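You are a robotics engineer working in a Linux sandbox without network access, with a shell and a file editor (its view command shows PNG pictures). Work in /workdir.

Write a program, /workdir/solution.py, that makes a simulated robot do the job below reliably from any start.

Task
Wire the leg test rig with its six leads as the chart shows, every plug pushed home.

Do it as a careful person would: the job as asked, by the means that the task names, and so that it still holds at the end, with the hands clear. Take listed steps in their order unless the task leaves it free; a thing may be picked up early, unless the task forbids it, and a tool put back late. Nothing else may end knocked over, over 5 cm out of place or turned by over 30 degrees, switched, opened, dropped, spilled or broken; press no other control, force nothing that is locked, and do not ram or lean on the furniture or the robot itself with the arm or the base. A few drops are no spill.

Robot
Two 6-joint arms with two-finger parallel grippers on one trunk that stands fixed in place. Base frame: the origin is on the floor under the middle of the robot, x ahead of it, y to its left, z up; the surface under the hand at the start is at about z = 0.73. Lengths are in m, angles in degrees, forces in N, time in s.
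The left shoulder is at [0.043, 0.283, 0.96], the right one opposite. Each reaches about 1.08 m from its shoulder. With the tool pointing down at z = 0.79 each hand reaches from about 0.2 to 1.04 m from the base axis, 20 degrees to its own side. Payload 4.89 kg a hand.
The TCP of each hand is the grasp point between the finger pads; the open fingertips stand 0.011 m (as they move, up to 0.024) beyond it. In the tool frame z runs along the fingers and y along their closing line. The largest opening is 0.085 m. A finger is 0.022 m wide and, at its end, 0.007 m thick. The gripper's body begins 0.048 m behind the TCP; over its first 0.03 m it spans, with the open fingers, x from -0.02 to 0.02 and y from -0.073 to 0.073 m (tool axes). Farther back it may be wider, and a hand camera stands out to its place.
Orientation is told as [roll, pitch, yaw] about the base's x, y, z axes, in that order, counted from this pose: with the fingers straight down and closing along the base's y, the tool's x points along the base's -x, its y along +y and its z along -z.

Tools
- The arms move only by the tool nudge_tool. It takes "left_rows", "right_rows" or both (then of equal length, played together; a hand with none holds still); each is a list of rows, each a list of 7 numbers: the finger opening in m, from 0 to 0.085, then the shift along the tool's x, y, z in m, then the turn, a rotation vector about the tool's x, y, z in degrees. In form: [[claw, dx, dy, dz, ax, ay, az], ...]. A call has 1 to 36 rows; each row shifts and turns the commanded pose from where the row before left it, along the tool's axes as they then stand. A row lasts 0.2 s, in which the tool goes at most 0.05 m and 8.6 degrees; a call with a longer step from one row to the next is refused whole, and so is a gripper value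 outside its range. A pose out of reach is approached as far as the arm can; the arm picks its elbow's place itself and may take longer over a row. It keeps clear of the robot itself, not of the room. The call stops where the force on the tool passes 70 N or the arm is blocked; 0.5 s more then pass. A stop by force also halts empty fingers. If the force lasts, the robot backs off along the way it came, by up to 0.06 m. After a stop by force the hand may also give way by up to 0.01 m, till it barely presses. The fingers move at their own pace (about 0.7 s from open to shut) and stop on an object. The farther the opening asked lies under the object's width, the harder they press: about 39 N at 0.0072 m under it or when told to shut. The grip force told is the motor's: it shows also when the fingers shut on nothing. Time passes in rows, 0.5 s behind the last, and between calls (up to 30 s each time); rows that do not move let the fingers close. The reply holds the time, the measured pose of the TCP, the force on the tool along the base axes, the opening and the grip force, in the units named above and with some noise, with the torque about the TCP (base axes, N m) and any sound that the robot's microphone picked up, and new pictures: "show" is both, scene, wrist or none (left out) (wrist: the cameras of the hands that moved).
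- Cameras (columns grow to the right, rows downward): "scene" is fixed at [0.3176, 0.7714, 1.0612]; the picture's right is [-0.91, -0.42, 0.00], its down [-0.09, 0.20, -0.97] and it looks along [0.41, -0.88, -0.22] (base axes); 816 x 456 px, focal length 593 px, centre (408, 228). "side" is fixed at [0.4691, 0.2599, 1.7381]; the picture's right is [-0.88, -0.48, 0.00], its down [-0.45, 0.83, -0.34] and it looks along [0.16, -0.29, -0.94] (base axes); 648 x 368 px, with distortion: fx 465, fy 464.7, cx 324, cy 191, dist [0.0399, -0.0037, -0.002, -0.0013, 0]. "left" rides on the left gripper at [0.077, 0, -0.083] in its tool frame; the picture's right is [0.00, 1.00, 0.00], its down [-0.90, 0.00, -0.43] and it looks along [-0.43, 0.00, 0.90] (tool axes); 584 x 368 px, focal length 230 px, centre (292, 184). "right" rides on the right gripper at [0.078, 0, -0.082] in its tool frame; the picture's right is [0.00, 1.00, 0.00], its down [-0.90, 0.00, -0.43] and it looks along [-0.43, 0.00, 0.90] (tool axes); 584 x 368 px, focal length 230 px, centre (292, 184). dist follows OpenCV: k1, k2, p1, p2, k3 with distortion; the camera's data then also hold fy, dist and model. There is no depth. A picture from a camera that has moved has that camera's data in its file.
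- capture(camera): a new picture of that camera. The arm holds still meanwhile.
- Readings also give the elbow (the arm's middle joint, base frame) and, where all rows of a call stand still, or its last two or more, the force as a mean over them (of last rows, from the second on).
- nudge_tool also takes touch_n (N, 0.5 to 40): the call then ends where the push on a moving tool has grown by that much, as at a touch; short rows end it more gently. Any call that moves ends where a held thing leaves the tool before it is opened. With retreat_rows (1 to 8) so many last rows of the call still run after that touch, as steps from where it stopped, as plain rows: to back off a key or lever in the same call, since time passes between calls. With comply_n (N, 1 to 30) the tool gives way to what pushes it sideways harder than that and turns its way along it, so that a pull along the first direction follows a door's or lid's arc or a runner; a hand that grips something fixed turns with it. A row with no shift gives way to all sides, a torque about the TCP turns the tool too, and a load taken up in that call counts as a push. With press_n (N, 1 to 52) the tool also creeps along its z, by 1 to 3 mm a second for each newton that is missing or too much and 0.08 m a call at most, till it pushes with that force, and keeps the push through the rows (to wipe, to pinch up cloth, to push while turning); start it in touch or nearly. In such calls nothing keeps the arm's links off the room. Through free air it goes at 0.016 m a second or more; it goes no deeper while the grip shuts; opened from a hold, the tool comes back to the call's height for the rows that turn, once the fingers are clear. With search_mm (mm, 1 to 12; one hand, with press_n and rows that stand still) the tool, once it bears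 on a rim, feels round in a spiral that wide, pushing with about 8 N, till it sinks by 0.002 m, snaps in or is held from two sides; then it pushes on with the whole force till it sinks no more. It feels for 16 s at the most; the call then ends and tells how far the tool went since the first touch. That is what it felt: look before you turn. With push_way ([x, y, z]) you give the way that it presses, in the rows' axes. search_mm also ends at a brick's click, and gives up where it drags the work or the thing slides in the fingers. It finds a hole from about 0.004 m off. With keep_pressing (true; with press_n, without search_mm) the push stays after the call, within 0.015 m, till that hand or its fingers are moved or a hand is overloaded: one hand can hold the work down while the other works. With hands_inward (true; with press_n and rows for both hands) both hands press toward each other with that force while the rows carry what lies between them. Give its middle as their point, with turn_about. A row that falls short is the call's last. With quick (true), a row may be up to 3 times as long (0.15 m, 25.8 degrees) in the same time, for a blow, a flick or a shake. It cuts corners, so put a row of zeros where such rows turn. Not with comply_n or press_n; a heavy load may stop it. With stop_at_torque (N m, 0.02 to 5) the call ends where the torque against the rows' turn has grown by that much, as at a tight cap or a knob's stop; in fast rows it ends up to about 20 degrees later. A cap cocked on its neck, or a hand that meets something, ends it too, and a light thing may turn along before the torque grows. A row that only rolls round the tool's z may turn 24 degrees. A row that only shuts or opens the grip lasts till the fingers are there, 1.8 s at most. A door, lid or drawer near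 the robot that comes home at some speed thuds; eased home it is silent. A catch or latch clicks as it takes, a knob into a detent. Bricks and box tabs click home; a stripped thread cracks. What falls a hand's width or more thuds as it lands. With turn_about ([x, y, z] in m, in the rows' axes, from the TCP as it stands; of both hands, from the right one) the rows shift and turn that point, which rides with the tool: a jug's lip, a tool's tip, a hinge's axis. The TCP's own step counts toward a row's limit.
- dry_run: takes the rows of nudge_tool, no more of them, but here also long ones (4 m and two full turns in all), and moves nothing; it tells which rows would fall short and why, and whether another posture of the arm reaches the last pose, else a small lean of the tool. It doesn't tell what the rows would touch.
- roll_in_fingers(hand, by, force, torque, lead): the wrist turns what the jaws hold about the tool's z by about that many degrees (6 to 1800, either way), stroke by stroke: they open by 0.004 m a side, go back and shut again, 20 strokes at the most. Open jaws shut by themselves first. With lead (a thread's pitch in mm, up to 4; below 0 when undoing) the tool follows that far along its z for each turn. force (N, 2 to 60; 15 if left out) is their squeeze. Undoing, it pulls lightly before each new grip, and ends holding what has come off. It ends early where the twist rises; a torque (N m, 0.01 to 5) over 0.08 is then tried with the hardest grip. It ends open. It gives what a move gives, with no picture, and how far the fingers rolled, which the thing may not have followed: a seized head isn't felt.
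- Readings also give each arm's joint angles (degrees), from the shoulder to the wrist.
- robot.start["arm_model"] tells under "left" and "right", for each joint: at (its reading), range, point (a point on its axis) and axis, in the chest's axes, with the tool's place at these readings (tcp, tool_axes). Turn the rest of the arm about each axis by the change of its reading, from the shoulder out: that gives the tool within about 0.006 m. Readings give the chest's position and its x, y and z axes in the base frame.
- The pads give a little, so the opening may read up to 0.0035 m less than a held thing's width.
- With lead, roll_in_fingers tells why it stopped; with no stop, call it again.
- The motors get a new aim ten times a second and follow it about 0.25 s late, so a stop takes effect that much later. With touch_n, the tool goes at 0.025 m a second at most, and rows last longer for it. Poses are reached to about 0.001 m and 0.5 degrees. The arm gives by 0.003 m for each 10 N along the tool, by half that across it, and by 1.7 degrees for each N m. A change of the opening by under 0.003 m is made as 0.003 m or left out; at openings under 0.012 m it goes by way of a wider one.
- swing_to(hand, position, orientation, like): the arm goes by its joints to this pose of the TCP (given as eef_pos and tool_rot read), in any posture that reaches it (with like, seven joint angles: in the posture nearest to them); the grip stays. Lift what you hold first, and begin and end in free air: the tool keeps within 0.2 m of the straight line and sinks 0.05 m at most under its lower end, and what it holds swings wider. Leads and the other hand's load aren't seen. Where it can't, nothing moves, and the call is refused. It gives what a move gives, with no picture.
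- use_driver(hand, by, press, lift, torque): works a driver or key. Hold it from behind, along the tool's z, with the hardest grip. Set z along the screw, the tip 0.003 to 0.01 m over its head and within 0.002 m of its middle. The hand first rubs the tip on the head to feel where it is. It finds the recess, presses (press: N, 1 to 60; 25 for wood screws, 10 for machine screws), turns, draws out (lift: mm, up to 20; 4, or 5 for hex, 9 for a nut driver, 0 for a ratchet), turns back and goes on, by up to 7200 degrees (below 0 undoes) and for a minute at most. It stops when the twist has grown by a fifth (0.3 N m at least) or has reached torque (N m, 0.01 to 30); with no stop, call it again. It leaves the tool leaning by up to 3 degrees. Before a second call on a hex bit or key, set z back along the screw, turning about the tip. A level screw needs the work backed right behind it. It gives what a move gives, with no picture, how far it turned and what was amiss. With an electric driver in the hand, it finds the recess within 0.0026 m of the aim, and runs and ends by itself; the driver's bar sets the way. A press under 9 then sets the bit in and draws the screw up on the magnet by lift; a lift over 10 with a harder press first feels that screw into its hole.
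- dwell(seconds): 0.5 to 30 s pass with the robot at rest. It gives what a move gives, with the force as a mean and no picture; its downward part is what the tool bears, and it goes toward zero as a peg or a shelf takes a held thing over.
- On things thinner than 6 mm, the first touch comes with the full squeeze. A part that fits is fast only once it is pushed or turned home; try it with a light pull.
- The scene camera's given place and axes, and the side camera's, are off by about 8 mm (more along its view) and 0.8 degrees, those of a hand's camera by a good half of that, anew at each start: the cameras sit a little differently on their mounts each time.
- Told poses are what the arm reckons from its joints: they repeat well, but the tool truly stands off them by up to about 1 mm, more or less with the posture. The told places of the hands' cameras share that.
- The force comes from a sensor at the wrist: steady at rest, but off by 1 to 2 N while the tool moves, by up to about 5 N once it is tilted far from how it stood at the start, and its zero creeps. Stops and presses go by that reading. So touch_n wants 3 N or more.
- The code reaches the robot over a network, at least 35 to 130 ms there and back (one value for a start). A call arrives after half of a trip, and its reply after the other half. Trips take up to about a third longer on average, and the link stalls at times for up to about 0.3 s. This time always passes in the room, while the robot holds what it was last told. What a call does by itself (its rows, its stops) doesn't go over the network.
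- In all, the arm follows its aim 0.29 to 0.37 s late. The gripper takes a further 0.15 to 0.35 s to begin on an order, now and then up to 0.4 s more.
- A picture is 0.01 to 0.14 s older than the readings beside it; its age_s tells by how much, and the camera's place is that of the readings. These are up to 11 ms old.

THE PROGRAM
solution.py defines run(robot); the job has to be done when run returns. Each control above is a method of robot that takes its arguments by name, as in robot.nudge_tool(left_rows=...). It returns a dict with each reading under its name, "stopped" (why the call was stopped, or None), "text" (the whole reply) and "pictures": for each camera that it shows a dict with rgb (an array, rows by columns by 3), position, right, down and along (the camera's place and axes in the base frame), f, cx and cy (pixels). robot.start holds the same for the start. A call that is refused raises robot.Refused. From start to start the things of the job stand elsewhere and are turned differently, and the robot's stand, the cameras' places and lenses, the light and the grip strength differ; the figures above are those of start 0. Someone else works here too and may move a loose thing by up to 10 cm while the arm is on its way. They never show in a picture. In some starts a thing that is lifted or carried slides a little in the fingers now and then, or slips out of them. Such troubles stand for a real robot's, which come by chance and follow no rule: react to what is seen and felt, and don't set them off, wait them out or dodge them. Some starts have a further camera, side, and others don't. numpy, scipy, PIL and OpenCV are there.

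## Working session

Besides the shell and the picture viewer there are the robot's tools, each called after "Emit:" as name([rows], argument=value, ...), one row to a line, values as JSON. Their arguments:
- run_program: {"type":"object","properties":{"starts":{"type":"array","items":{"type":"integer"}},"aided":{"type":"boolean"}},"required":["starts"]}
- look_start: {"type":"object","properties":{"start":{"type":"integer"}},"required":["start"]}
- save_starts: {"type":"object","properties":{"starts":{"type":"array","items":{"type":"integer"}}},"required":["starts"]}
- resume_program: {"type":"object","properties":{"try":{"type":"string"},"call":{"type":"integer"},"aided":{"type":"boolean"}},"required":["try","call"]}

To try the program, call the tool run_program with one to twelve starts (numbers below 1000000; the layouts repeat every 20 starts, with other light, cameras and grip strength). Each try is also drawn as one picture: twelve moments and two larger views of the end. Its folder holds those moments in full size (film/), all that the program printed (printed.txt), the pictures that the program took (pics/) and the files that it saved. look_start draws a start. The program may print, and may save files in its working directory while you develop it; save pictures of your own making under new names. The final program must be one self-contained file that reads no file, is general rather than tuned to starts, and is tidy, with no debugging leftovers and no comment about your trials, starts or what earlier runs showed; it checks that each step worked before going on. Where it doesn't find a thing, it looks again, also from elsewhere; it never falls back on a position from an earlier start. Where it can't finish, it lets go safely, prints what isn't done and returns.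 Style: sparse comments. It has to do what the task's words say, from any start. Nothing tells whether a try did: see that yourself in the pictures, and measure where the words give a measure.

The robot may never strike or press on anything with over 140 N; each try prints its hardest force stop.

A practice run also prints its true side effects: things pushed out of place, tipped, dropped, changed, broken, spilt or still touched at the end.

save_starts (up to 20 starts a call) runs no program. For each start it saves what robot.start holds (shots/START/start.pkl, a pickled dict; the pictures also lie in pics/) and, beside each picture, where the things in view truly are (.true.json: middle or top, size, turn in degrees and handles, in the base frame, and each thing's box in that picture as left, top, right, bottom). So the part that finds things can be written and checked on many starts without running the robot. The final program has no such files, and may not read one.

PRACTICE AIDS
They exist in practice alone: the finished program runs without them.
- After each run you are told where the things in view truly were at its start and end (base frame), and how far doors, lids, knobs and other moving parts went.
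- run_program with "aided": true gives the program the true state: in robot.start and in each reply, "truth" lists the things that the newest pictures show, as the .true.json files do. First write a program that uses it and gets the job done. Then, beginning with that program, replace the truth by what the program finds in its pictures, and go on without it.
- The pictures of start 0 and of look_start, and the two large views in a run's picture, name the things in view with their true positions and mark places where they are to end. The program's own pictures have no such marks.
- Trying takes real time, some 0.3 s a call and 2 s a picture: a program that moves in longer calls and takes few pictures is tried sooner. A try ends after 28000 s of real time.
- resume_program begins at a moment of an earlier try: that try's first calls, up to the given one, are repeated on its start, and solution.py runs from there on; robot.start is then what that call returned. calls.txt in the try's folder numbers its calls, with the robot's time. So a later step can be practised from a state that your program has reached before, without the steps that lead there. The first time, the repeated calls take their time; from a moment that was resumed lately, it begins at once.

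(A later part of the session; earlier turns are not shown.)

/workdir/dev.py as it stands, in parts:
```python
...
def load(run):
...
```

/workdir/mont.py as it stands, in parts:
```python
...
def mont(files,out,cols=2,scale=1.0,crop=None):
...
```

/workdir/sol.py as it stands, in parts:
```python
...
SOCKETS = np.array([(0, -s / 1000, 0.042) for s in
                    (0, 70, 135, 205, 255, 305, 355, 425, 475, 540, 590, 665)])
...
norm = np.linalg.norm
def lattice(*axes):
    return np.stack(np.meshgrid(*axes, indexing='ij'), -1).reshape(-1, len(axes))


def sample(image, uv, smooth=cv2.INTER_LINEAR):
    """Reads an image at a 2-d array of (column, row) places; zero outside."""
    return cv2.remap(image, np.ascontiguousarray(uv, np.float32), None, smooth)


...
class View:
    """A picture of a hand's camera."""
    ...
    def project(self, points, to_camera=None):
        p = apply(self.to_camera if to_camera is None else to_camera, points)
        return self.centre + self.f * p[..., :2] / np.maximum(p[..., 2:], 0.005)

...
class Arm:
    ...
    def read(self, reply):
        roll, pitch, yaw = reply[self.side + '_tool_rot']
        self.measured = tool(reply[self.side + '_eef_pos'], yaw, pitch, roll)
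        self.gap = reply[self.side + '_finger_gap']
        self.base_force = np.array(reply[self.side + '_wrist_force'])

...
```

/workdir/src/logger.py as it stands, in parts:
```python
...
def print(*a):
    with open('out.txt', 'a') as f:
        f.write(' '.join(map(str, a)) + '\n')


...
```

```bash
cd /workdir && ls && cat build.py && cat src/10_base.py src/20_view.py
```

```text
ba0.py
base.py
build.py
dev.py
mont.py
pics
runs
shots
sol.py
solution.py
src
start0
v
import sys,glob
parts=[open(f).read().strip('\n') for f in sorted(glob.glob('src/[0-9]*.py'))]
extra=[open(f'src/{a}.py').read().strip('\n') for a in sys.argv[1:]]
open('solution.py','w').write('\n\n\n'.join(parts+extra)+'\n')
open('sol.py','w').write('\n\n\n'.join(parts)+'\n')
"""Wires the leg test rig.

All planning is done in the rig's frame: the origin lies on the table under the
battery's socket, x points into the rig, y to its left and z up.
"""
import itertools

import cv2
import numpy as np
from scipy import ndimage
from scipy.optimize import least_squares
from scipy.spatial.transform import Rotation

TABLE_Z = 0.73
RED, BLUE, GREEN, YELLOW = range(4)
COLOURS = ('red', 'blue', 'green', 'yellow')

SOCKET_NAMES = ('BATTERY OUT', 'FOOT OUT', 'TILT OUT', 'POWER', 'FOOT', 'TILT', 'BUS',
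                'HIP IN', 'HIP OUT', 'KNEE IN', 'KNEE OUT', 'ANKLE IN')
SOCKETS = np.array([(0, -s / 1000, 0.042) for s in
                    (0, 70, 135, 205, 255, 305, 355, 425, 475, 540, 590, 665)])
SOCKET_COLOUR = (RED, BLUE, GREEN) * 2 + (YELLOW,) * 6
CHART = ((0, 3), (1, 4), (2, 5), (6, 7), (8, 9), (10, 11))
BOX_WIDTHS = (0.06, 0.05, 0.05)
BOARD_TOP, BOX_TOP = 0.012, 0.072
RIG_LEFT, RIG_RIGHT = 0.031, -0.701

FINGERS_DOWN = np.diag([-1.0, 1.0, -1.0])


def frame(xyz=(0, 0, 0), yaw=0.0, pitch=0.0, roll=0.0):
    T = np.eye(4)
    T[:3, :3] = Rotation.from_euler('xyz', [roll, pitch, yaw], degrees=True).as_matrix()
    T[:3, 3] = xyz
    return T


def tool(xyz=(0, 0, 0), yaw=0.0, pitch=0.0, roll=0.0):
    T = frame(xyz, yaw, pitch, roll)
    T[:3, :3] = T[:3, :3] @ FINGERS_DOWN
    return T


def twist(v):
    T = np.eye(4)
    T[:3, :3] = Rotation.from_rotvec(v[3:6]).as_matrix()
    T[:3, 3] = v[:3]
    return T


def shifted(T, by):
    T = T.copy()
    T[:3, 3] += by
    return T


def apply(T, points):
    return np.asarray(points) @ T[:3, :3].T + T[:3, 3]


inverse = np.linalg.inv
norm = np.linalg.norm


def lattice(*axes):
    return np.stack(np.meshgrid(*axes, indexing='ij'), -1).reshape(-1, len(axes))


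def sample(image, uv, smooth=cv2.INTER_LINEAR):
    """Reads an image at a 2-d array of (column, row) places; zero outside."""
    return cv2.remap(image, np.ascontiguousarray(uv, np.float32), None, smooth)


def finger_reach(gap):
    return np.sqrt(0.0575 ** 2 - (gap / 2 - 0.0055) ** 2) - 0.033


def gripper_parts(gap):
    """Corners of the gripper's convex parts in the tool frame."""
    y, z = gap / 2, finger_reach(gap)
    knuckle, heel = (y + 0.0077, z - 0.0445), (y + 0.0257, z - 0.051)
    crank = (0.0552 + 0.08 * gap, -0.0635 - 0.28 * gap)

    def link(a, b, radius=0.007):
        return [(p[0] + radius * np.cos(t), p[1] + radius * np.sin(t))
                for p in (a, b) for t in np.arange(8) * np.pi / 4]

    outlines = [(0.011, [(y, z), (y + 0.0075, z), (y + 0.0135, z - 0.02),
                         (y + 0.0135, z - 0.0375), (y, z - 0.0375)]),
                (0.0135, link(knuckle, heel)),
                (0.0135, link(heel, crank)),
                (0.0135, link(crank, (0.0306, -0.0835))),
                (0.0195, link(knuckle, (0.0132, -0.0775)))]
    parts = [np.array([(x, side * v, w) for x in (-half, half) for v, w in outline])
             for half, outline in outlines for side in (1, -1)]
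    parts.append(np.concatenate([lattice((-0.02, 0.02), (-0.03, 0.03), (-0.062,)),
                                 lattice((-0.03, 0.03), (-0.042, 0.042), (-0.08,))]))
    return parts
def colour_strengths(rgb, free):
    """How strongly each pixel shows each lead colour, from 0 (grey) to about 1."""
    image = cv2.GaussianBlur(rgb.astype(np.float32), (0, 0), 0.5)
    plain = image[free][::7]
    plain = plain[(plain.max(1) < 245) & (plain.min(1) > 12)]
    if len(plain) > 100:
        image /= np.median(plain / plain.mean(1, keepdims=True), axis=0)
    r, g, b = np.moveaxis(image, -1, 0)
    strengths = np.stack([(r - np.maximum(g, b)) / 0.72, (b - (r + g) / 2) / 0.58,
                          (g - (r + b) / 2) / 0.62, ((r + g) / 2 - b) / 0.75])
    strengths /= image.max(2) + 6
    hue = cv2.cvtColor(image, cv2.COLOR_RGB2HSV)[..., 0]
    for c, (middle, width) in enumerate(((0, 22), (220, 35), (130, 45), (48, 24))):
        strengths[c] *= abs((hue - middle + 180) % 360 - 180) < width
    return np.clip(strengths, 0, 1)


class View:
    """A picture of a hand's camera."""

    def __init__(self, arm, picture):
        self.arm, self.rgb = arm, picture['rgb']
        self.told = np.eye(4)
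        self.told[:3] = np.stack([picture[k] for k in ('right', 'down', 'along', 'position')], 1)
        self.f, self.centre = picture['f'], np.array([picture['cx'], picture['cy']])
        self.size = np.array(self.rgb.shape[1::-1])
        self.hand, self.gap = arm.measured, arm.gap
        self.refresh()
        self.free = self.cover([apply(arm.pose, p) for p in gripper_parts(self.gap)], 4) == 0
        self.colours = colour_strengths(self.rgb, self.free)

    def refresh(self):
        self.camera = inverse(self.arm.rig) @ self.told @ twist(self.arm.mount)
        self.to_camera = inverse(self.camera)

    def project(self, points, to_camera=None):
        p = apply(self.to_camera if to_camera is None else to_camera, points)
        return self.centre + self.f * p[..., :2] / np.maximum(p[..., 2:], 0.005)

    def cover(self, parts, margin=0):
        mask = np.zeros(self.rgb.shape[:2], np.uint8)
        for part in parts:
            hull = cv2.convexHull(np.round(self.project(part) * 4).astype(np.int32))
            cv2.fillConvexPoly(mask, hull, 1, shift=2)
        return cv2.dilate(mask, np.ones((2 * margin + 1,) * 2, np.uint8))
```

```bash
cd /workdir && cat src/30_arm.py src/40_rig.py src/collect.py src/logger.py dev.py mont.py
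```

```text
class Arm:
    def __init__(self, robot, side):
        self.robot, self.side = robot, side
        self.rig = frame((0, 0, TABLE_Z))
        self.mount = np.zeros(6)
        self.sightings = []
        self.read(robot.start)
        self.aim, self.claw = self.measured, min(self.gap, 0.085)

    def read(self, reply):
        roll, pitch, yaw = reply[self.side + '_tool_rot']
        self.measured = tool(reply[self.side + '_eef_pos'], yaw, pitch, roll)
        self.gap = reply[self.side + '_finger_gap']
        self.base_force = np.array(reply[self.side + '_wrist_force'])

    @property
    def pose(self):
        return inverse(self.rig) @ self.measured

    @property
    def aimed(self):
        return inverse(self.rig) @ self.aim

    @property
    def force(self):
        return self.rig[:3, :3].T @ self.base_force

    def rows(self, way, step):
        """Rows that take the commanded pose through the poses of a way."""
        rows, now = [], self.aim
        for goal in way:
            goal = self.rig @ goal
            shift = goal[:3, 3] - now[:3, 3]
            turn = Rotation.from_matrix(now[:3, :3].T @ goal[:3, :3]).as_rotvec()
            count = int(max(norm(shift) / step, np.degrees(norm(turn)) / 7.5)) + 1
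            for i in range(count):
                axes = now[:3, :3] @ Rotation.from_rotvec(turn * i / count).as_matrix()
                rows.append([self.claw, *(axes.T @ shift / count), *np.degrees(turn / count)])
            now = goal
        return rows

    def follow(self, rows, reply):
        self.read(reply)
        if reply['stopped']:
            self.aim = self.measured
            return
        for row in rows:
            self.aim = self.aim @ twist(np.r_[row[1:4], np.radians(row[4:])])

    def move(self, *way, **options):
        return move({self: way}, **options)

    def look(self, *way, **options):
        return look({self: way}, **options)[0]


def move(ways, step=0.04, rest=0, show='none', **options):
    """Moves one or both arms; ends at the first stop and gives the last reply."""
    plans = {arm: arm.rows(way, step) for arm, way in ways.items()}
    count = max(1, max(map(len, plans.values())) + rest)
    for arm, rows in plans.items():
        rows += [[arm.claw] + [0] * 6] * (count - len(rows))
    for first in range(0, count, 36):
        part = {arm: np.array(rows[first:first + 36], float).tolist() for arm, rows in plans.items()}
        reply = next(iter(ways)).robot.nudge_tool(
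            **{arm.side + '_rows': rows for arm, rows in part.items()},
            show=show if first + 36 >= count else 'none', **options)
        for arm, rows in part.items():
            arm.follow(rows, reply)
        if reply['stopped']:
            break
    return reply


def look(ways, **options):
    pictures = move(ways, rest=2, show='wrist', **options).get('pictures', {})
    return [View(arm, pictures.get(arm.side) or
                 arm.robot.capture(camera=arm.side)['pictures'][arm.side]) for arm in ways]
def find_rig(view):
    """Rough place of the rig in the view's frame, from its three coloured boxes."""
    probes = []
    for c, width in enumerate(BOX_WIDTHS):
        y, half = SOCKETS[c, 1], width / 2
        across = y + np.array([-1, 0, 1]) * (half - 0.005)
        inside = np.concatenate([lattice([0], across, [0.018, 0.036]),
                                 lattice([0.03, 0.05], across, [BOX_TOP])])
        outside = np.concatenate([lattice([-0.008], across, [0.004]),
                                  lattice([0.072], across, [BOX_TOP]),
                                  lattice([0.015, 0.045], [y - half - 0.007, y + half + 0.007], [BOX_TOP])])
        probes.append((cv2.GaussianBlur(np.float32(view.colours[c] > 0.4), (0, 0), 1), inside, outside))

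    def best(xs, ys, yaws):
        found = []
        places = lattice(xs, ys, [0])
        for yaw in yaws:
            turn = frame(yaw=yaw)
            scores = [np.subtract(*(sample(image, view.project(places[:, None] + apply(turn, p))).mean(1)
                                    for p in (inside, outside))) for image, inside, outside in probes]
            i = np.sum(scores, 0).argmax()
            found.append((np.sum(scores, 0)[i], np.min(scores, 0)[i], *places[i, :2], yaw))
        return max(found)

    *_, x, y, yaw = best(np.arange(0.5, 1.05, 0.007), np.arange(-0.1, 0.65, 0.007), range(-30, 31, 4))
    near = np.arange(-0.012, 0.0121, 0.0015)
    _, worst, x, y, yaw = best(x + near, y + near, yaw + np.arange(-6, 6.1, 1))
    return frame((x, y, 0), yaw) if worst > 0.45 else None


FACE_PIXEL = 0.0003


def socket_pattern(k):
    half = (0.0095, 0.0075) if k >= 6 else (0.0062, 0.0062)
    u, v = np.meshgrid(*(np.arange(-n, n + 1) * FACE_PIXEL for n in np.int32(np.divide(half, FACE_PIXEL))))
    if k >= 6:
        edge = np.maximum(abs(u) - 0.0063, abs(v) - 0.0045)
    else:
        edge = np.hypot(u, v) - (0.0032 if SOCKET_COLOUR[k] == RED else 0.0022)
    hole, rim = np.float32(edge < 0), np.float32((edge >= 0) & (edge < 0.001))
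    return rim - 0.15 * hole if k >= 7 else -hole if k >= 3 else 0.3 * rim - hole


def socket_match(view, k, window):
    """Correlation with a socket's look over shifts (right, down) on the rig's face."""
    pixel = norm(view.camera[:3, 3] - SOCKETS[k]) / view.f
    pattern = cv2.GaussianBlur(socket_pattern(k), (0, 0), 0.6 * pixel / FACE_PIXEL)
    v, u = (np.arange(-n, n + 1) * FACE_PIXEL
            for n in np.array(pattern.shape) // 2 + round(window / FACE_PIXEL))
    u, v = np.meshgrid(u, v)
    uv = view.project(SOCKETS[k] - np.stack([0 * u, u, v], -1))
    if uv.min() < 0 or (uv > view.size - 1).any():
        return None
    patch = sample(view.rgb.max(2).astype(np.float32), uv, cv2.INTER_CUBIC)
    return cv2.matchTemplate(patch, pattern, cv2.TM_CCOEFF_NORMED)


def peak(score):
    """The best shift on the face and its score; no score where it lies at the window's edge."""
    j, i = np.unravel_index(score.argmax(), score.shape)
    if not (0 < j < score.shape[0] - 1 and 0 < i < score.shape[1] - 1):
        return np.zeros(3), 0
    fine = [(a - c) / (2 * (a - 2 * b + c) - 1e-9) for a, b, c in (score[j, i - 1:i + 2], score[j - 1:j + 2, i])]
    u, v = (np.array([i, j]) + fine - len(score) // 2) * FACE_PIXEL
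    return np.array([0, -u, -v]), score[j, i]


def sight_sockets(view, window):
    """Pixel places of the sockets that a view shows, found first as a group."""
    in_sight = sample(np.float32(view.free), view.project(SOCKETS[None]))[0] > 0.9
    in_sight &= norm(SOCKETS - view.camera[:3, 3], axis=1) < 0.37
    matches = {k: m for k in np.flatnonzero(in_sight) if (m := socket_match(view, k, window)) is not None}
    if len(matches) < 2:
        return []
    slack = np.ones((17, 17), np.uint8)
    together = cv2.GaussianBlur(sum(cv2.dilate(np.maximum(m, 0) ** 2, slack) for m in matches.values()), (0, 0), 4)
    j, i = np.unravel_index(together.argmax(), together.shape)
    near = np.zeros_like(together)
    near[max(j - 12, 0):j + 13, max(i - 12, 0):i + 13] = 1
    found = [(k, *peak(m * near)) for k, m in matches.items()]
    found = [(view, k, view.project(SOCKETS[k] + shift)) for k, shift, score in found if score > 0.68]
    return found if len(found) >= 2 else []


def adjust(arm):
    """Fits the rig's place and the camera's seat on the hand to all sightings of sockets."""
    views = {}
    for view, k, uv in arm.sightings:
        views.setdefault(view, []).append((k, *uv))
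    views = {view: np.array(rows) for view, rows in views.items()}
    start = arm.rig
    spread = np.array([0.02, 0.02, 0.0005, 3, 0.005, 0.005, 0.005, 0.008, 0.008, 0.008])

    def misses(x):
        rig, mount = start @ frame(x[:3], x[3]), twist(x[4:])
        return np.concatenate([view.project(SOCKETS[rows[:, 0].astype(int)], inverse(view.told @ mount) @ rig)
                               - rows[:, 1:] for view, rows in views.items()])

    def cost(x):
        prior = x + np.eye(10)[2] * (start[2, 3] - TABLE_Z)
        miss = misses(x) / 0.4
        return np.r_[(miss / (1 + miss ** 2 / 4) ** 0.3).ravel(), prior / spread]

    x = least_squares(cost, np.r_[np.zeros(4), arm.mount], x_scale=spread).x
    arm.rig, arm.mount = start @ frame(x[:3], x[3]), x[4:]
    for view in views:
        view.refresh()
    return norm(misses(x), axis=1)


# Places of the tool, from the middle of a hand's half of the rig: x, y, z, yaw, pitch.
CALIBRATION_POSES = ((-0.10, 0.0, 0.15, 0, -32), (-0.06, 0.06, 0.115, 0, -30),
                     (-0.06, 0.03, 0.115, -35, -30), (-0.06, -0.03, 0.115, 35, -30),
                     (-0.025, -0.05, 0.125, 0, -5), (-0.04, -0.05, 0.085, 0, -45),
                     (-0.04, 0.05, 0.085, 0, -45))
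MIDDLE = {'left': -0.15, 'right': -0.51}


def locate_rig(arms):
    left, right = arms
    for x, y, pitch in ((0.52, 0.22, -32), (0.48, 0.3, -38), (0.55, 0.12, -25), (0.45, 0.2, -25)):
        view = look({left: [tool((x, y, 0.26), pitch=pitch)], right: [tool((x, -0.26, 0.26), pitch=pitch)]})[0]
        found = find_rig(view)
        if found is not None:
            left.rig = right.rig = left.rig @ found
            return True
    return False


def calibrate(arms):
    left, right = arms
    for attempt in range(3):
        views = {arm: [] for arm in arms}
        for x, y, z, yaw, pitch in CALIBRATION_POSES:
            place = np.array([x - 0.01 * attempt, y + 0.015 * attempt, z])
            for view in look({arm: [tool(place + (0, MIDDLE[arm.side], 0), yaw, pitch)] for arm in arms}):
                arm = view.arm
                if arm is right and not right.sightings:
                    right.rig = left.rig
                view.refresh()
                views[arm].append(view)
                seen = sight_sockets(view, 0.012 if len(arm.sightings) > 8 else 0.022)
                if seen:
                    arm.sightings += seen
                    adjust(arm)
        good = True
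        for arm in arms:
            for view in views[arm]:
                view.refresh()
            arm.sightings = [s for view in views[arm] for s in sight_sockets(view, 0.004)]
            close = adjust(arm) < 1.2 if arm.sightings else []
            good &= len({s[0] for s, ok in zip(arm.sightings, close) if ok}) >= 5 and sum(close) >= 16
        if good:
            return True
    return False
def run(robot):
    arms = Arm(robot, 'left'), Arm(robot, 'right')
    print('rig', locate_rig(arms), arms[0].rig[:3, 3].round(4), np.degrees(arms[0].rig[1, 0]).round(2))
    ok = calibrate(arms)
    for a in arms:
        m = adjust(a)
        print('cal', ok, a.side, len(m), np.median(m).round(2), m.max().round(2), a.rig[:3, 3].round(4), np.degrees(a.rig[1, 0]).round(2), (a.mount * 1000).round(1))
    import pickle
    pickle.dump({a.side: (a.rig, a.mount) for a in arms}, open('cal.pkl', 'wb'))
    for x, y, z, pitch in ((-0.04, 0.09, 0.17, 0), (-0.04, -0.09, 0.17, 0), (-0.18, -0.05, 0.19, -15), (-0.19, 0.05, 0.17, 5)):
        look({a: [tool((x, y + MIDDLE[a.side], z), pitch=pitch)] for a in arms})
        for a in arms:
            print('err', (1000 * (a.pose - a.aimed)[:3, 3]).round(1), np.degrees(Rotation.from_matrix(a.pose[:3, :3] @ a.aimed[:3, :3].T).as_rotvec()).round(1))
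import pickle, time


class Logged:
    def __init__(self, robot):
        self.robot, self.start, self.Refused, self.n = robot, robot.start, robot.Refused, 0
        self.keep('start', {}, robot.start)

    def keep(self, name, args, r):
        d = {k: v for k, v in r.items() if k not in ('pictures', 'arm_model')}
        d.update(call=name, args=args, n=self.n, pictures={})
        for c, p in r.get('pictures', {}).items():
            q = dict(p)
            q['png'] = cv2.imencode('.png', q.pop('rgb')[..., ::-1])[1]
            d['pictures'][c] = q
        with open('log.pkl', 'ab') as f:
            pickle.dump(d, f)

    def __getattr__(self, name):
        def call(**args):
            r = getattr(self.robot, name)(**args)
            self.n += 1
            self.keep(name, args, r)
            return r
        return call


def print(*a):
    with open('out.txt', 'a') as f:
        f.write(' '.join(map(str, a)) + '\n')


_run = run


def run(robot):
    _run(Logged(robot))
import pickle,cv2,numpy as np,glob,json
from scipy.spatial.transform import Rotation as Rot
from mont import mont
np.set_printoptions(precision=4,suppress=True,linewidth=160)
def load(run):
    if not run.startswith('runs/'): run=glob.glob('runs/'+run+'*')[0]
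    L=[]
    with open(run+'/log.pkl','rb') as f:
        while True:
            try: d=pickle.load(f)
            except EOFError: break
            for c,p in d.get('pictures',{}).items():
                if 'png' in p: p['rgb']=cv2.imdecode(p.pop('png'),1)[...,::-1].copy()
            L.append(d)
    return L
def proj(p,X):
    d=np.asarray(X)-p['position']; z=d@p['along']
    return np.stack([p['cx']+p['f']*(d@p['right'])/z,p['cy']+p['f']*(d@p['down'])/z],-1)
import cv2,numpy as np,sys
def mont(files,out,cols=2,scale=1.0,crop=None):
    ims=[]
    for f in files:
        im=cv2.imread(f) if isinstance(f,str) else f
        if im is None: im=np.zeros((10,10,3),np.uint8)
        if crop: im=im[crop[1]:crop[3],crop[0]:crop[2]]
        if scale!=1: im=cv2.resize(im,None,fx=scale,fy=scale,interpolation=cv2.INTER_CUBIC if scale>1 else cv2.INTER_AREA)
        ims.append(im)
    h=max(i.shape[0] for i in ims);w=max(i.shape[1] for i in ims)
    rows=(len(ims)+cols-1)//cols
    M=np.zeros((rows*h,cols*w,3),np.uint8)
    for k,i in enumerate(ims):
        M[k//cols*h:k//cols*h+i.shape[0],k%cols*w:k%cols*w+i.shape[1]]=i
    cv2.imwrite(out,M)
```

```bash
cd /workdir && cat > ds.py <<'EOF'
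from dev import *
import sol, importlib
from sol import *
RUNS={int(r.split('start')[1]):r for r in glob.glob('runs/00[678]_start*')}
class FakeRobot:
    def __init__(s,start): s.start=start
def dataset(n,which=range(-4,0)):
    L=load(RUNS[n]); cal=pickle.load(open(RUNS[n]+'/cal.pkl','rb'))
    arms={s:Arm(FakeRobot(L[0]),s) for s in ('left','right')}
    for s,a in arms.items(): a.rig,a.mount=cal[s]
    views=[]
    for i in which:
        for s,a in arms.items():
            if s in L[i]['pictures']:
                a.read(L[i]); views.append(View(a,L[i]['pictures'][s]))
    truth={}
    for d in L:
        for t in d.get('truth',[]): truth[t['name']]=t
    return arms,views,truth,L
EOF
python3 - <<'EOF'
from ds import *
arms,views,truth,L=dataset(3)
print(len(L),[d['call'] for d in L])
for k,t in truth.items(): print(t)
ims=[]
for v in views:
    im=v.rgb[...,::-1].copy()
    c,_=cv2.findContours((~v.free).astype(np.uint8),cv2.RETR_LIST,cv2.CHAIN_APPROX_NONE)
    cv2.drawContours(im,c,-1,(255,0,255),1)
    ims.append(im[::-1,::-1])
mont(ims,'v/a.png',2,1.0)
EOF
```

```text
13 ['start', 'nudge_tool', 'nudge_tool', 'nudge_tool', 'nudge_tool', 'nudge_tool', 'nudge_tool', 'nudge_tool', 'nudge_tool', 'nudge_tool', 'nudge_tool', 'nudge_tool', 'nudge_tool']
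{'name': 'power lead', 'centre': [0.68, 0.38, 0.733], 'corners': [[0.628, 0.369, 0.732], [0.711, 0.294, 0.736], [0.77, 0.38, 0.736], [0.677, 0.436, 0.732]], 'top_z': 0.737}
{'name': 'power plug', 'centre': [0.728, 0.282, 0.736], 'size': [0.013, 0.013, 0.046], 'yaw': -125.0, 'tilt': 90, 'foot_top_z': [0.73, 0.743]}
{'name': 'sensor lead', 'centre': [0.587, 0.018, 0.733], 'corners': [[0.541, 0.048, 0.732], [0.553, -0.025, 0.732], [0.667, -0.013, 0.736], [0.652, 0.076, 0.736]], 'top_z': 0.737}
{'name': 'sensor plug', 'centre': [0.69, -0.009, 0.736], 'size': [0.013, 0.013, 0.051], 'yaw': -80.0, 'tilt': 90, 'foot_top_z': [0.73, 0.743]}
{'name': 'bus lead', 'centre': [0.703, -0.32, 0.733], 'corners': [[0.662, -0.303, 0.732], [0.67, -0.345, 0.732], [0.763, -0.342, 0.736], [0.756, -0.286, 0.736]], 'top_z': 0.737}
{'name': 'bus plug', 'centre': [0.646, -0.234, 0.736], 'size': [0.016, 0.013, 0.05], 'yaw': -97.0, 'tilt': 90, 'foot_top_z': [0.73, 0.743]}
```

View /workdir/v/a.png

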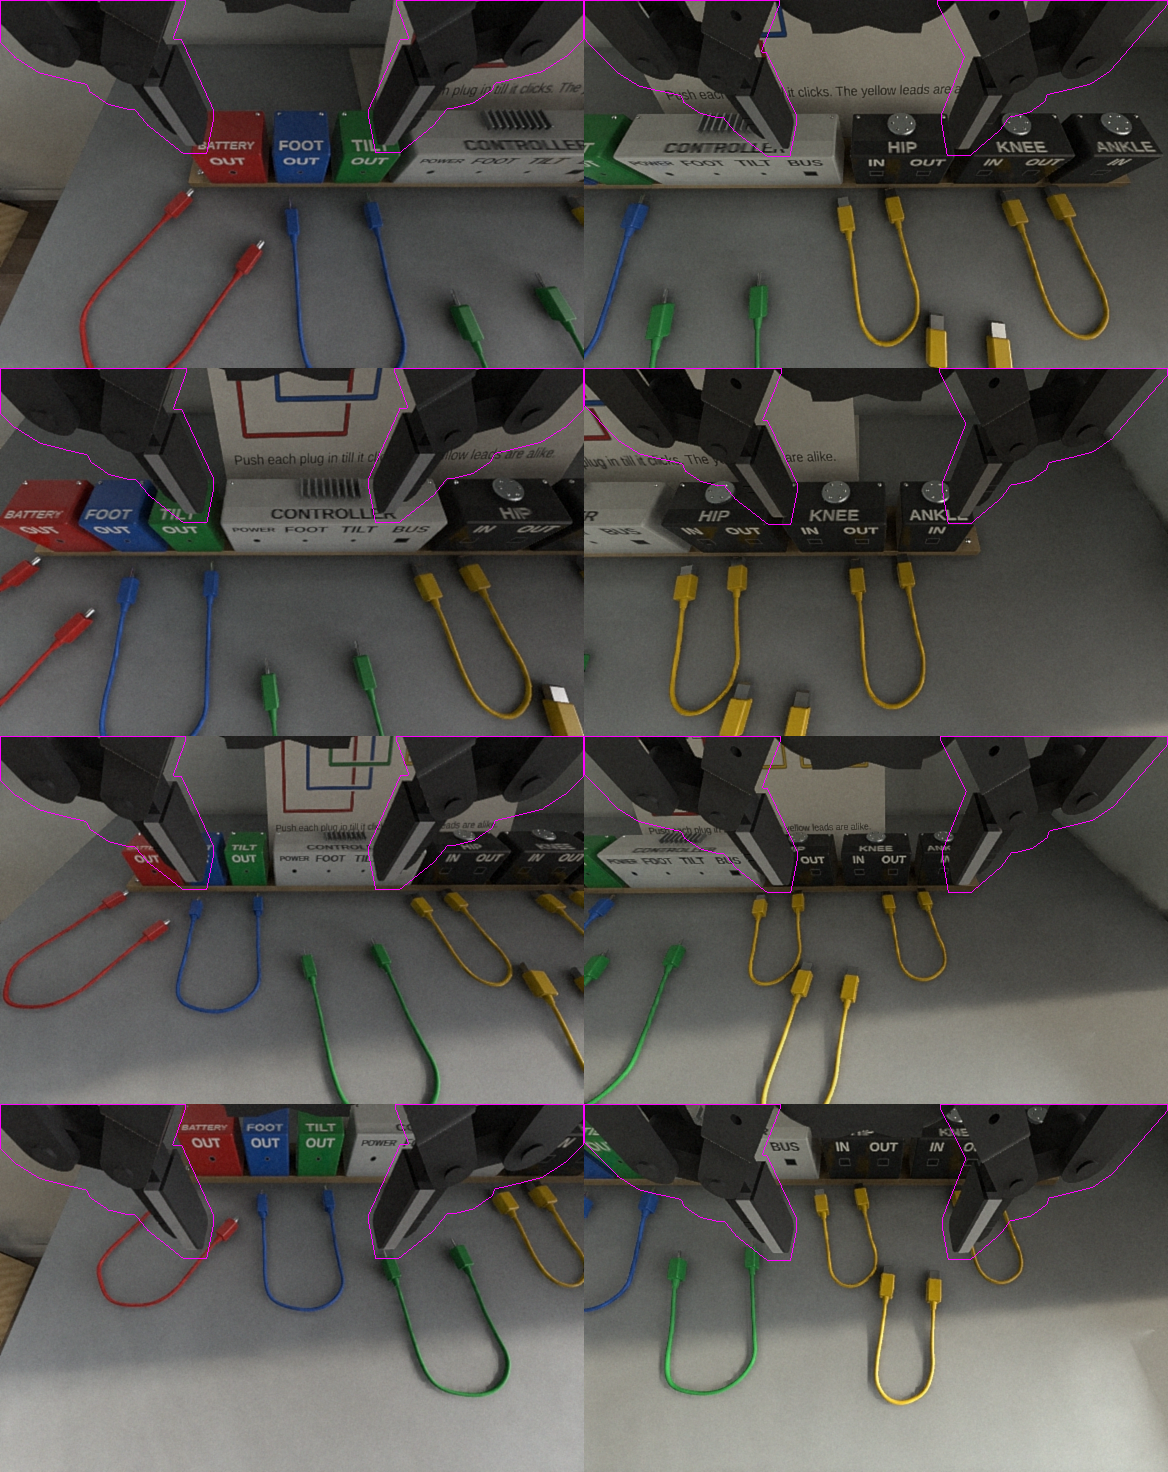

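```bash
cd /workdir && cat > t1.py <<'EOF'
from ds import *
import time
PAL=np.array([(40,40,230),(230,90,30),(60,200,40),(20,210,240)],np.float32)
def ortho(views,z=0.003,res=0.002):
    xs=np.arange(0.0,-0.40,-res); ys=np.arange(0.20,-0.85,-res)
    P=lattice(xs,ys,[z]).reshape(len(xs),len(ys),3)
    num=np.zeros((4,)+P.shape[:2]); den=np.zeros(P.shape[:2])
    for v in views:
        uv=v.project(P); fr=sample(np.float32(v.free),uv)>0.99
        d=norm(P-v.camera[:3,3],axis=2); w=fr*((v.camera[2,3]/d)**2/d**2)**2
        den+=w
        for c in range(4): num[c]+=w*sample(v.colours[c],uv)
    return num/np.maximum(den,1e-9),den
ims=[]
for n in range(20):
    arms,views,truth,L=dataset(n)
    m,den=ortho(views)
    im=np.clip(np.einsum('cij,ck->ijk',m,PAL),0,255).astype(np.uint8)
    im[den==0]=60
    for k in range(12): cv2.circle(im,(int((0.2-SOCKETS[k,1])/0.002),2),3,(255,255,255),-1)
    cv2.putText(im,str(n),(5,190),0,0.6,(255,255,255),1)
    im[-1]=128; im[:,-1]=128
    ims.append(im)
mont(ims,'v/a.png',3,1.0)
EOF
python3 t1.py
```

```text
(no output)
```

View /workdir/v/a.png

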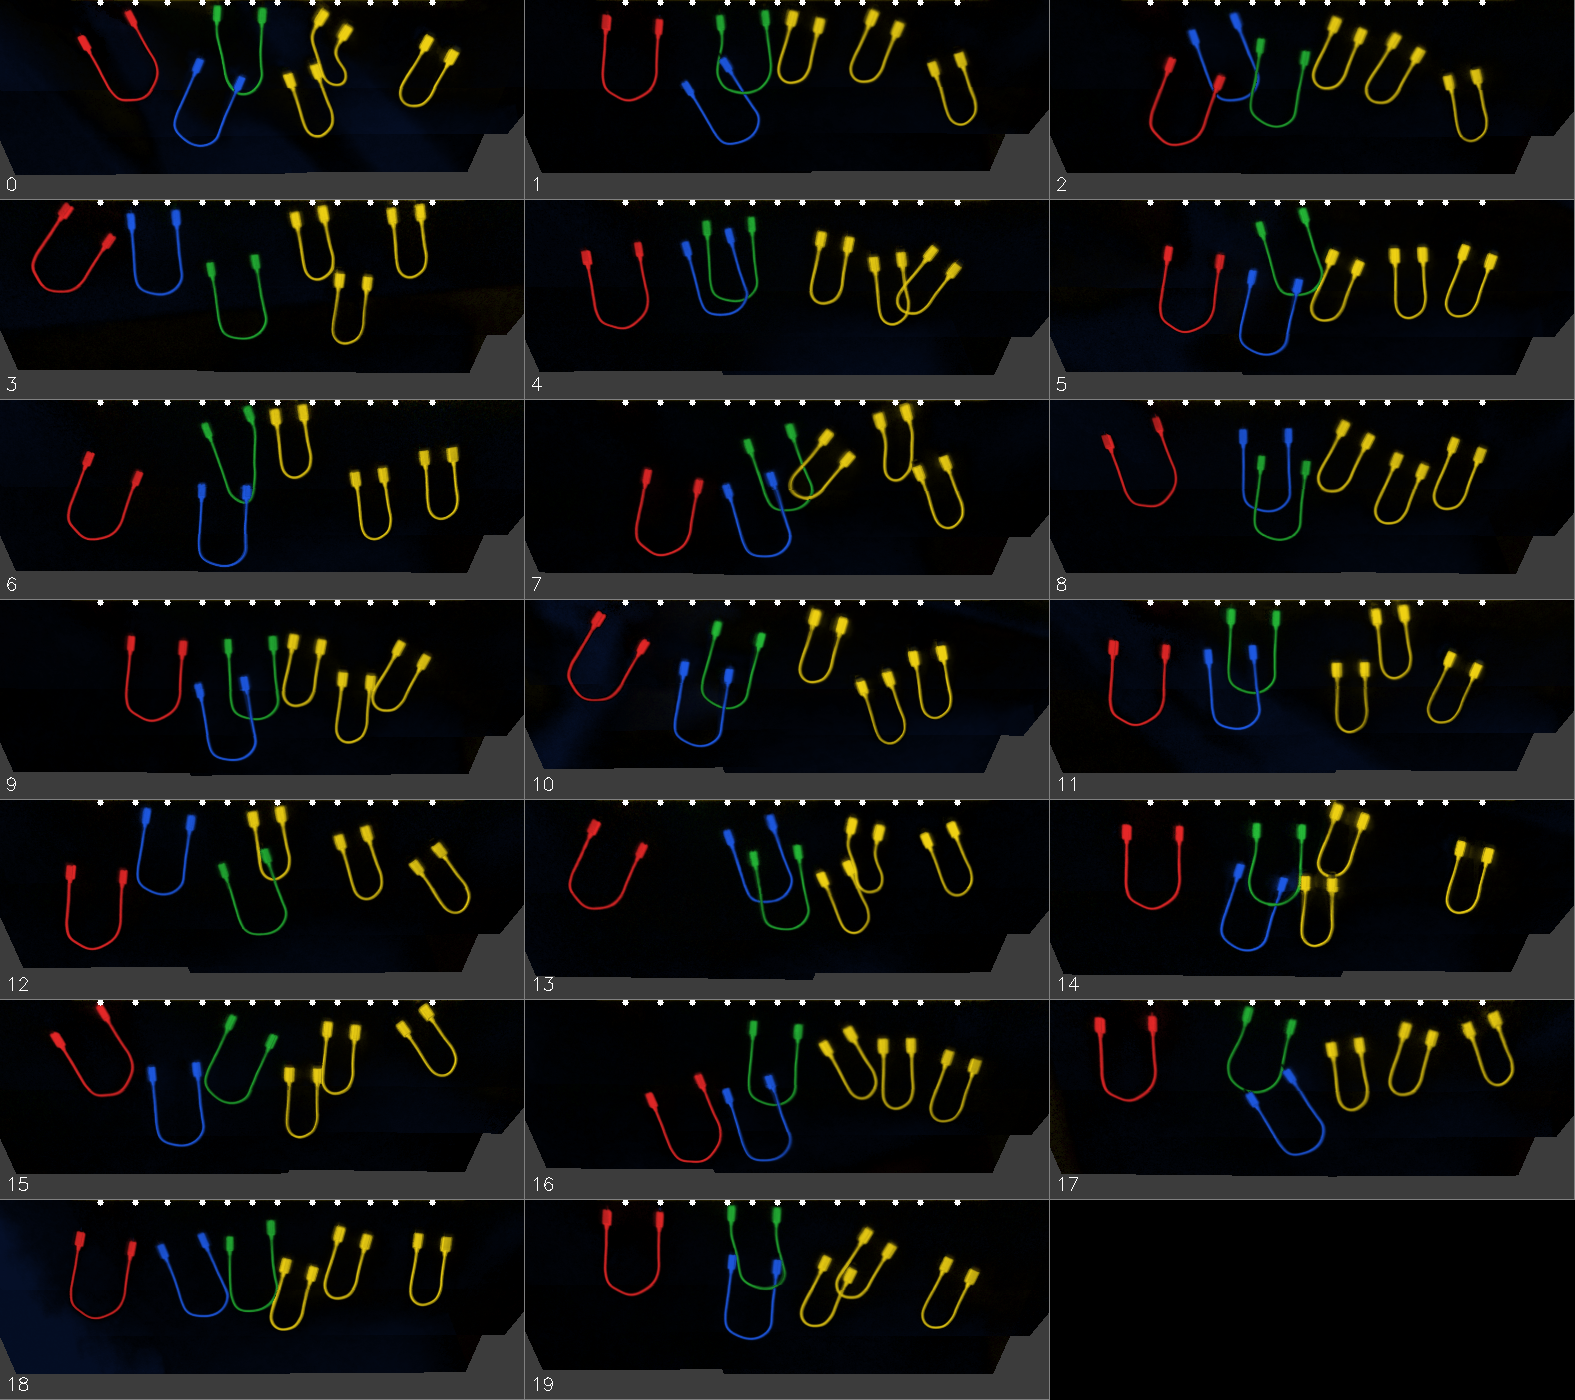

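```bash
cd /workdir && ls runs | head -40 && python3 - <<'EOF'
from dev import *
for r in ('003','004','005'):
    L=load(r)
    print(r,[(i,d.get('tag'),list(d['pictures'])) for i,d in enumerate(L) if d.get('pictures')][:40])
EOF
```

```text
002_start0
003_start0
004_start0
005_start0
006_start0
006_start19
006_start7
007_start1
007_start10
007_start11
007_start12
007_start13
007_start2
007_start3
007_start4
007_start5
007_start6
007_start8
007_start9
008_start14
008_start15
008_start16
008_start17
008_start18
003 [(0, 'start', ['scene', 'right', 'left', 'side']), (7, 'down', ['left']), (8, 'shut', ['left']), (9, 'lift', ['scene', 'left']), (10, 'pre', ['scene', 'left']), (11, 'touch', ['left']), (12, 'search', ['scene', 'left']), (14, 'open', ['left']), (15, 'up', ['scene', 'left']), (17, 'down', ['left']), (18, 'shut', ['left']), (19, 'lift', ['scene', 'left']), (20, 'pre', ['scene', 'left']), (21, 'touch', ['left']), (22, 'search', ['scene', 'left']), (24, 'open', ['left']), (25, 'up', ['scene', 'left']), (27, 'down', ['left']), (28, 'shut', ['left']), (29, 'lift', ['scene', 'left']), (30, 'pre', ['scene', 'left']), (31, 'touch', ['left']), (32, 'search', ['scene', 'left']), (34, 'open', ['left']), (35, 'up', ['scene', 'left']), (37, 'down', ['left']), (38, 'shut', ['left']), (39, 'lift', ['scene', 'left']), (40, 'pre', ['scene', 'left']), (41, 'touch', ['left']), (42, 'search', ['scene', 'left']), (44, 'open', ['left']), (45, 'up', ['scene', 'left']), (48, 'down', ['right']), (49, 'shut', ['right']), (50, 'lift', ['scene', 'right']), (51, 'pre', ['scene', 'right']), (52, 'touch', ['right']), (53, 'search', ['scene', 'right']), (55, 'open', ['right'])]
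004 [(0, 'start', ['scene', 'right', 'left', 'side']), (3, 'shut', ['right']), (6, 'pre', ['right']), (18, 'look', ['right']), (20, 'up', ['scene', 'right']), (23, 'shut', ['right']), (26, 'pre', ['right']), (41, 'look', ['right']), (43, 'up', ['scene', 'right']), (46, 'shut', ['right']), (49, 'pre', ['right']), (52, 'look', ['right']), (63, 'up', ['scene', 'right']), (66, 'shut', ['right']), (69, 'pre', ['right']), (72, 'look', ['right']), (74, 'up', ['scene', 'right']), (75, 'away', ['scene', 'right']), (78, 'shut', ['left']), (81, 'pre', ['left']), (94, 'look', ['left']), (96, 'up', ['scene', 'left']), (99, 'shut', ['left']), (102, 'pre', ['left']), (113, 'look', ['left']), (115, 'up', ['scene', 'left'])]
005 [(0, 'start', ['scene', 'right', 'left', 'side']), (3, 'shut', ['right']), (6, 'pre', ['right']), (16, 'pre', ['right']), (26, 'pre', ['right']), (37, 'up', ['scene', 'right']), (40, 'shut', ['right']), (43, 'pre', ['right']), (52, 'pre', ['right']), (61, 'pre', ['right']), (69, 'pre', ['right']), (77, 'pre', ['right']), (86, 'pre', ['right']), (96, 'pre', ['right']), (106, 'pre', ['right']), (116, 'pre', ['right']), (127, 'pre', ['right']), (137, 'pre', ['right']), (147, 'pre', ['right']), (159, 'pre', ['right']), (167, 'pre', ['right']), (177, 'up', ['scene', 'right'])]
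```

```bash
cd /workdir && python3 - <<'EOF'
from dev import *
L3=load('003');L4=load('004')
ims=[]
for L,i,s in ((L3,7,'left'),(L3,10,'left'),(L3,15,'left'),(L3,30,'left'),(L3,48,'right'),(L4,6,'right'),(L4,18,'right'),(L4,49,'right')):
    im=L[i]['pictures'][s]['rgb'][::-1,::-1,::-1]
    ims.append(cv2.resize(im[55:255,232:352],None,fx=3,fy=3,interpolation=cv2.INTER_CUBIC))
mont(ims,'v/a.png',4,1.0)
EOF
```

```text
(no output)
```

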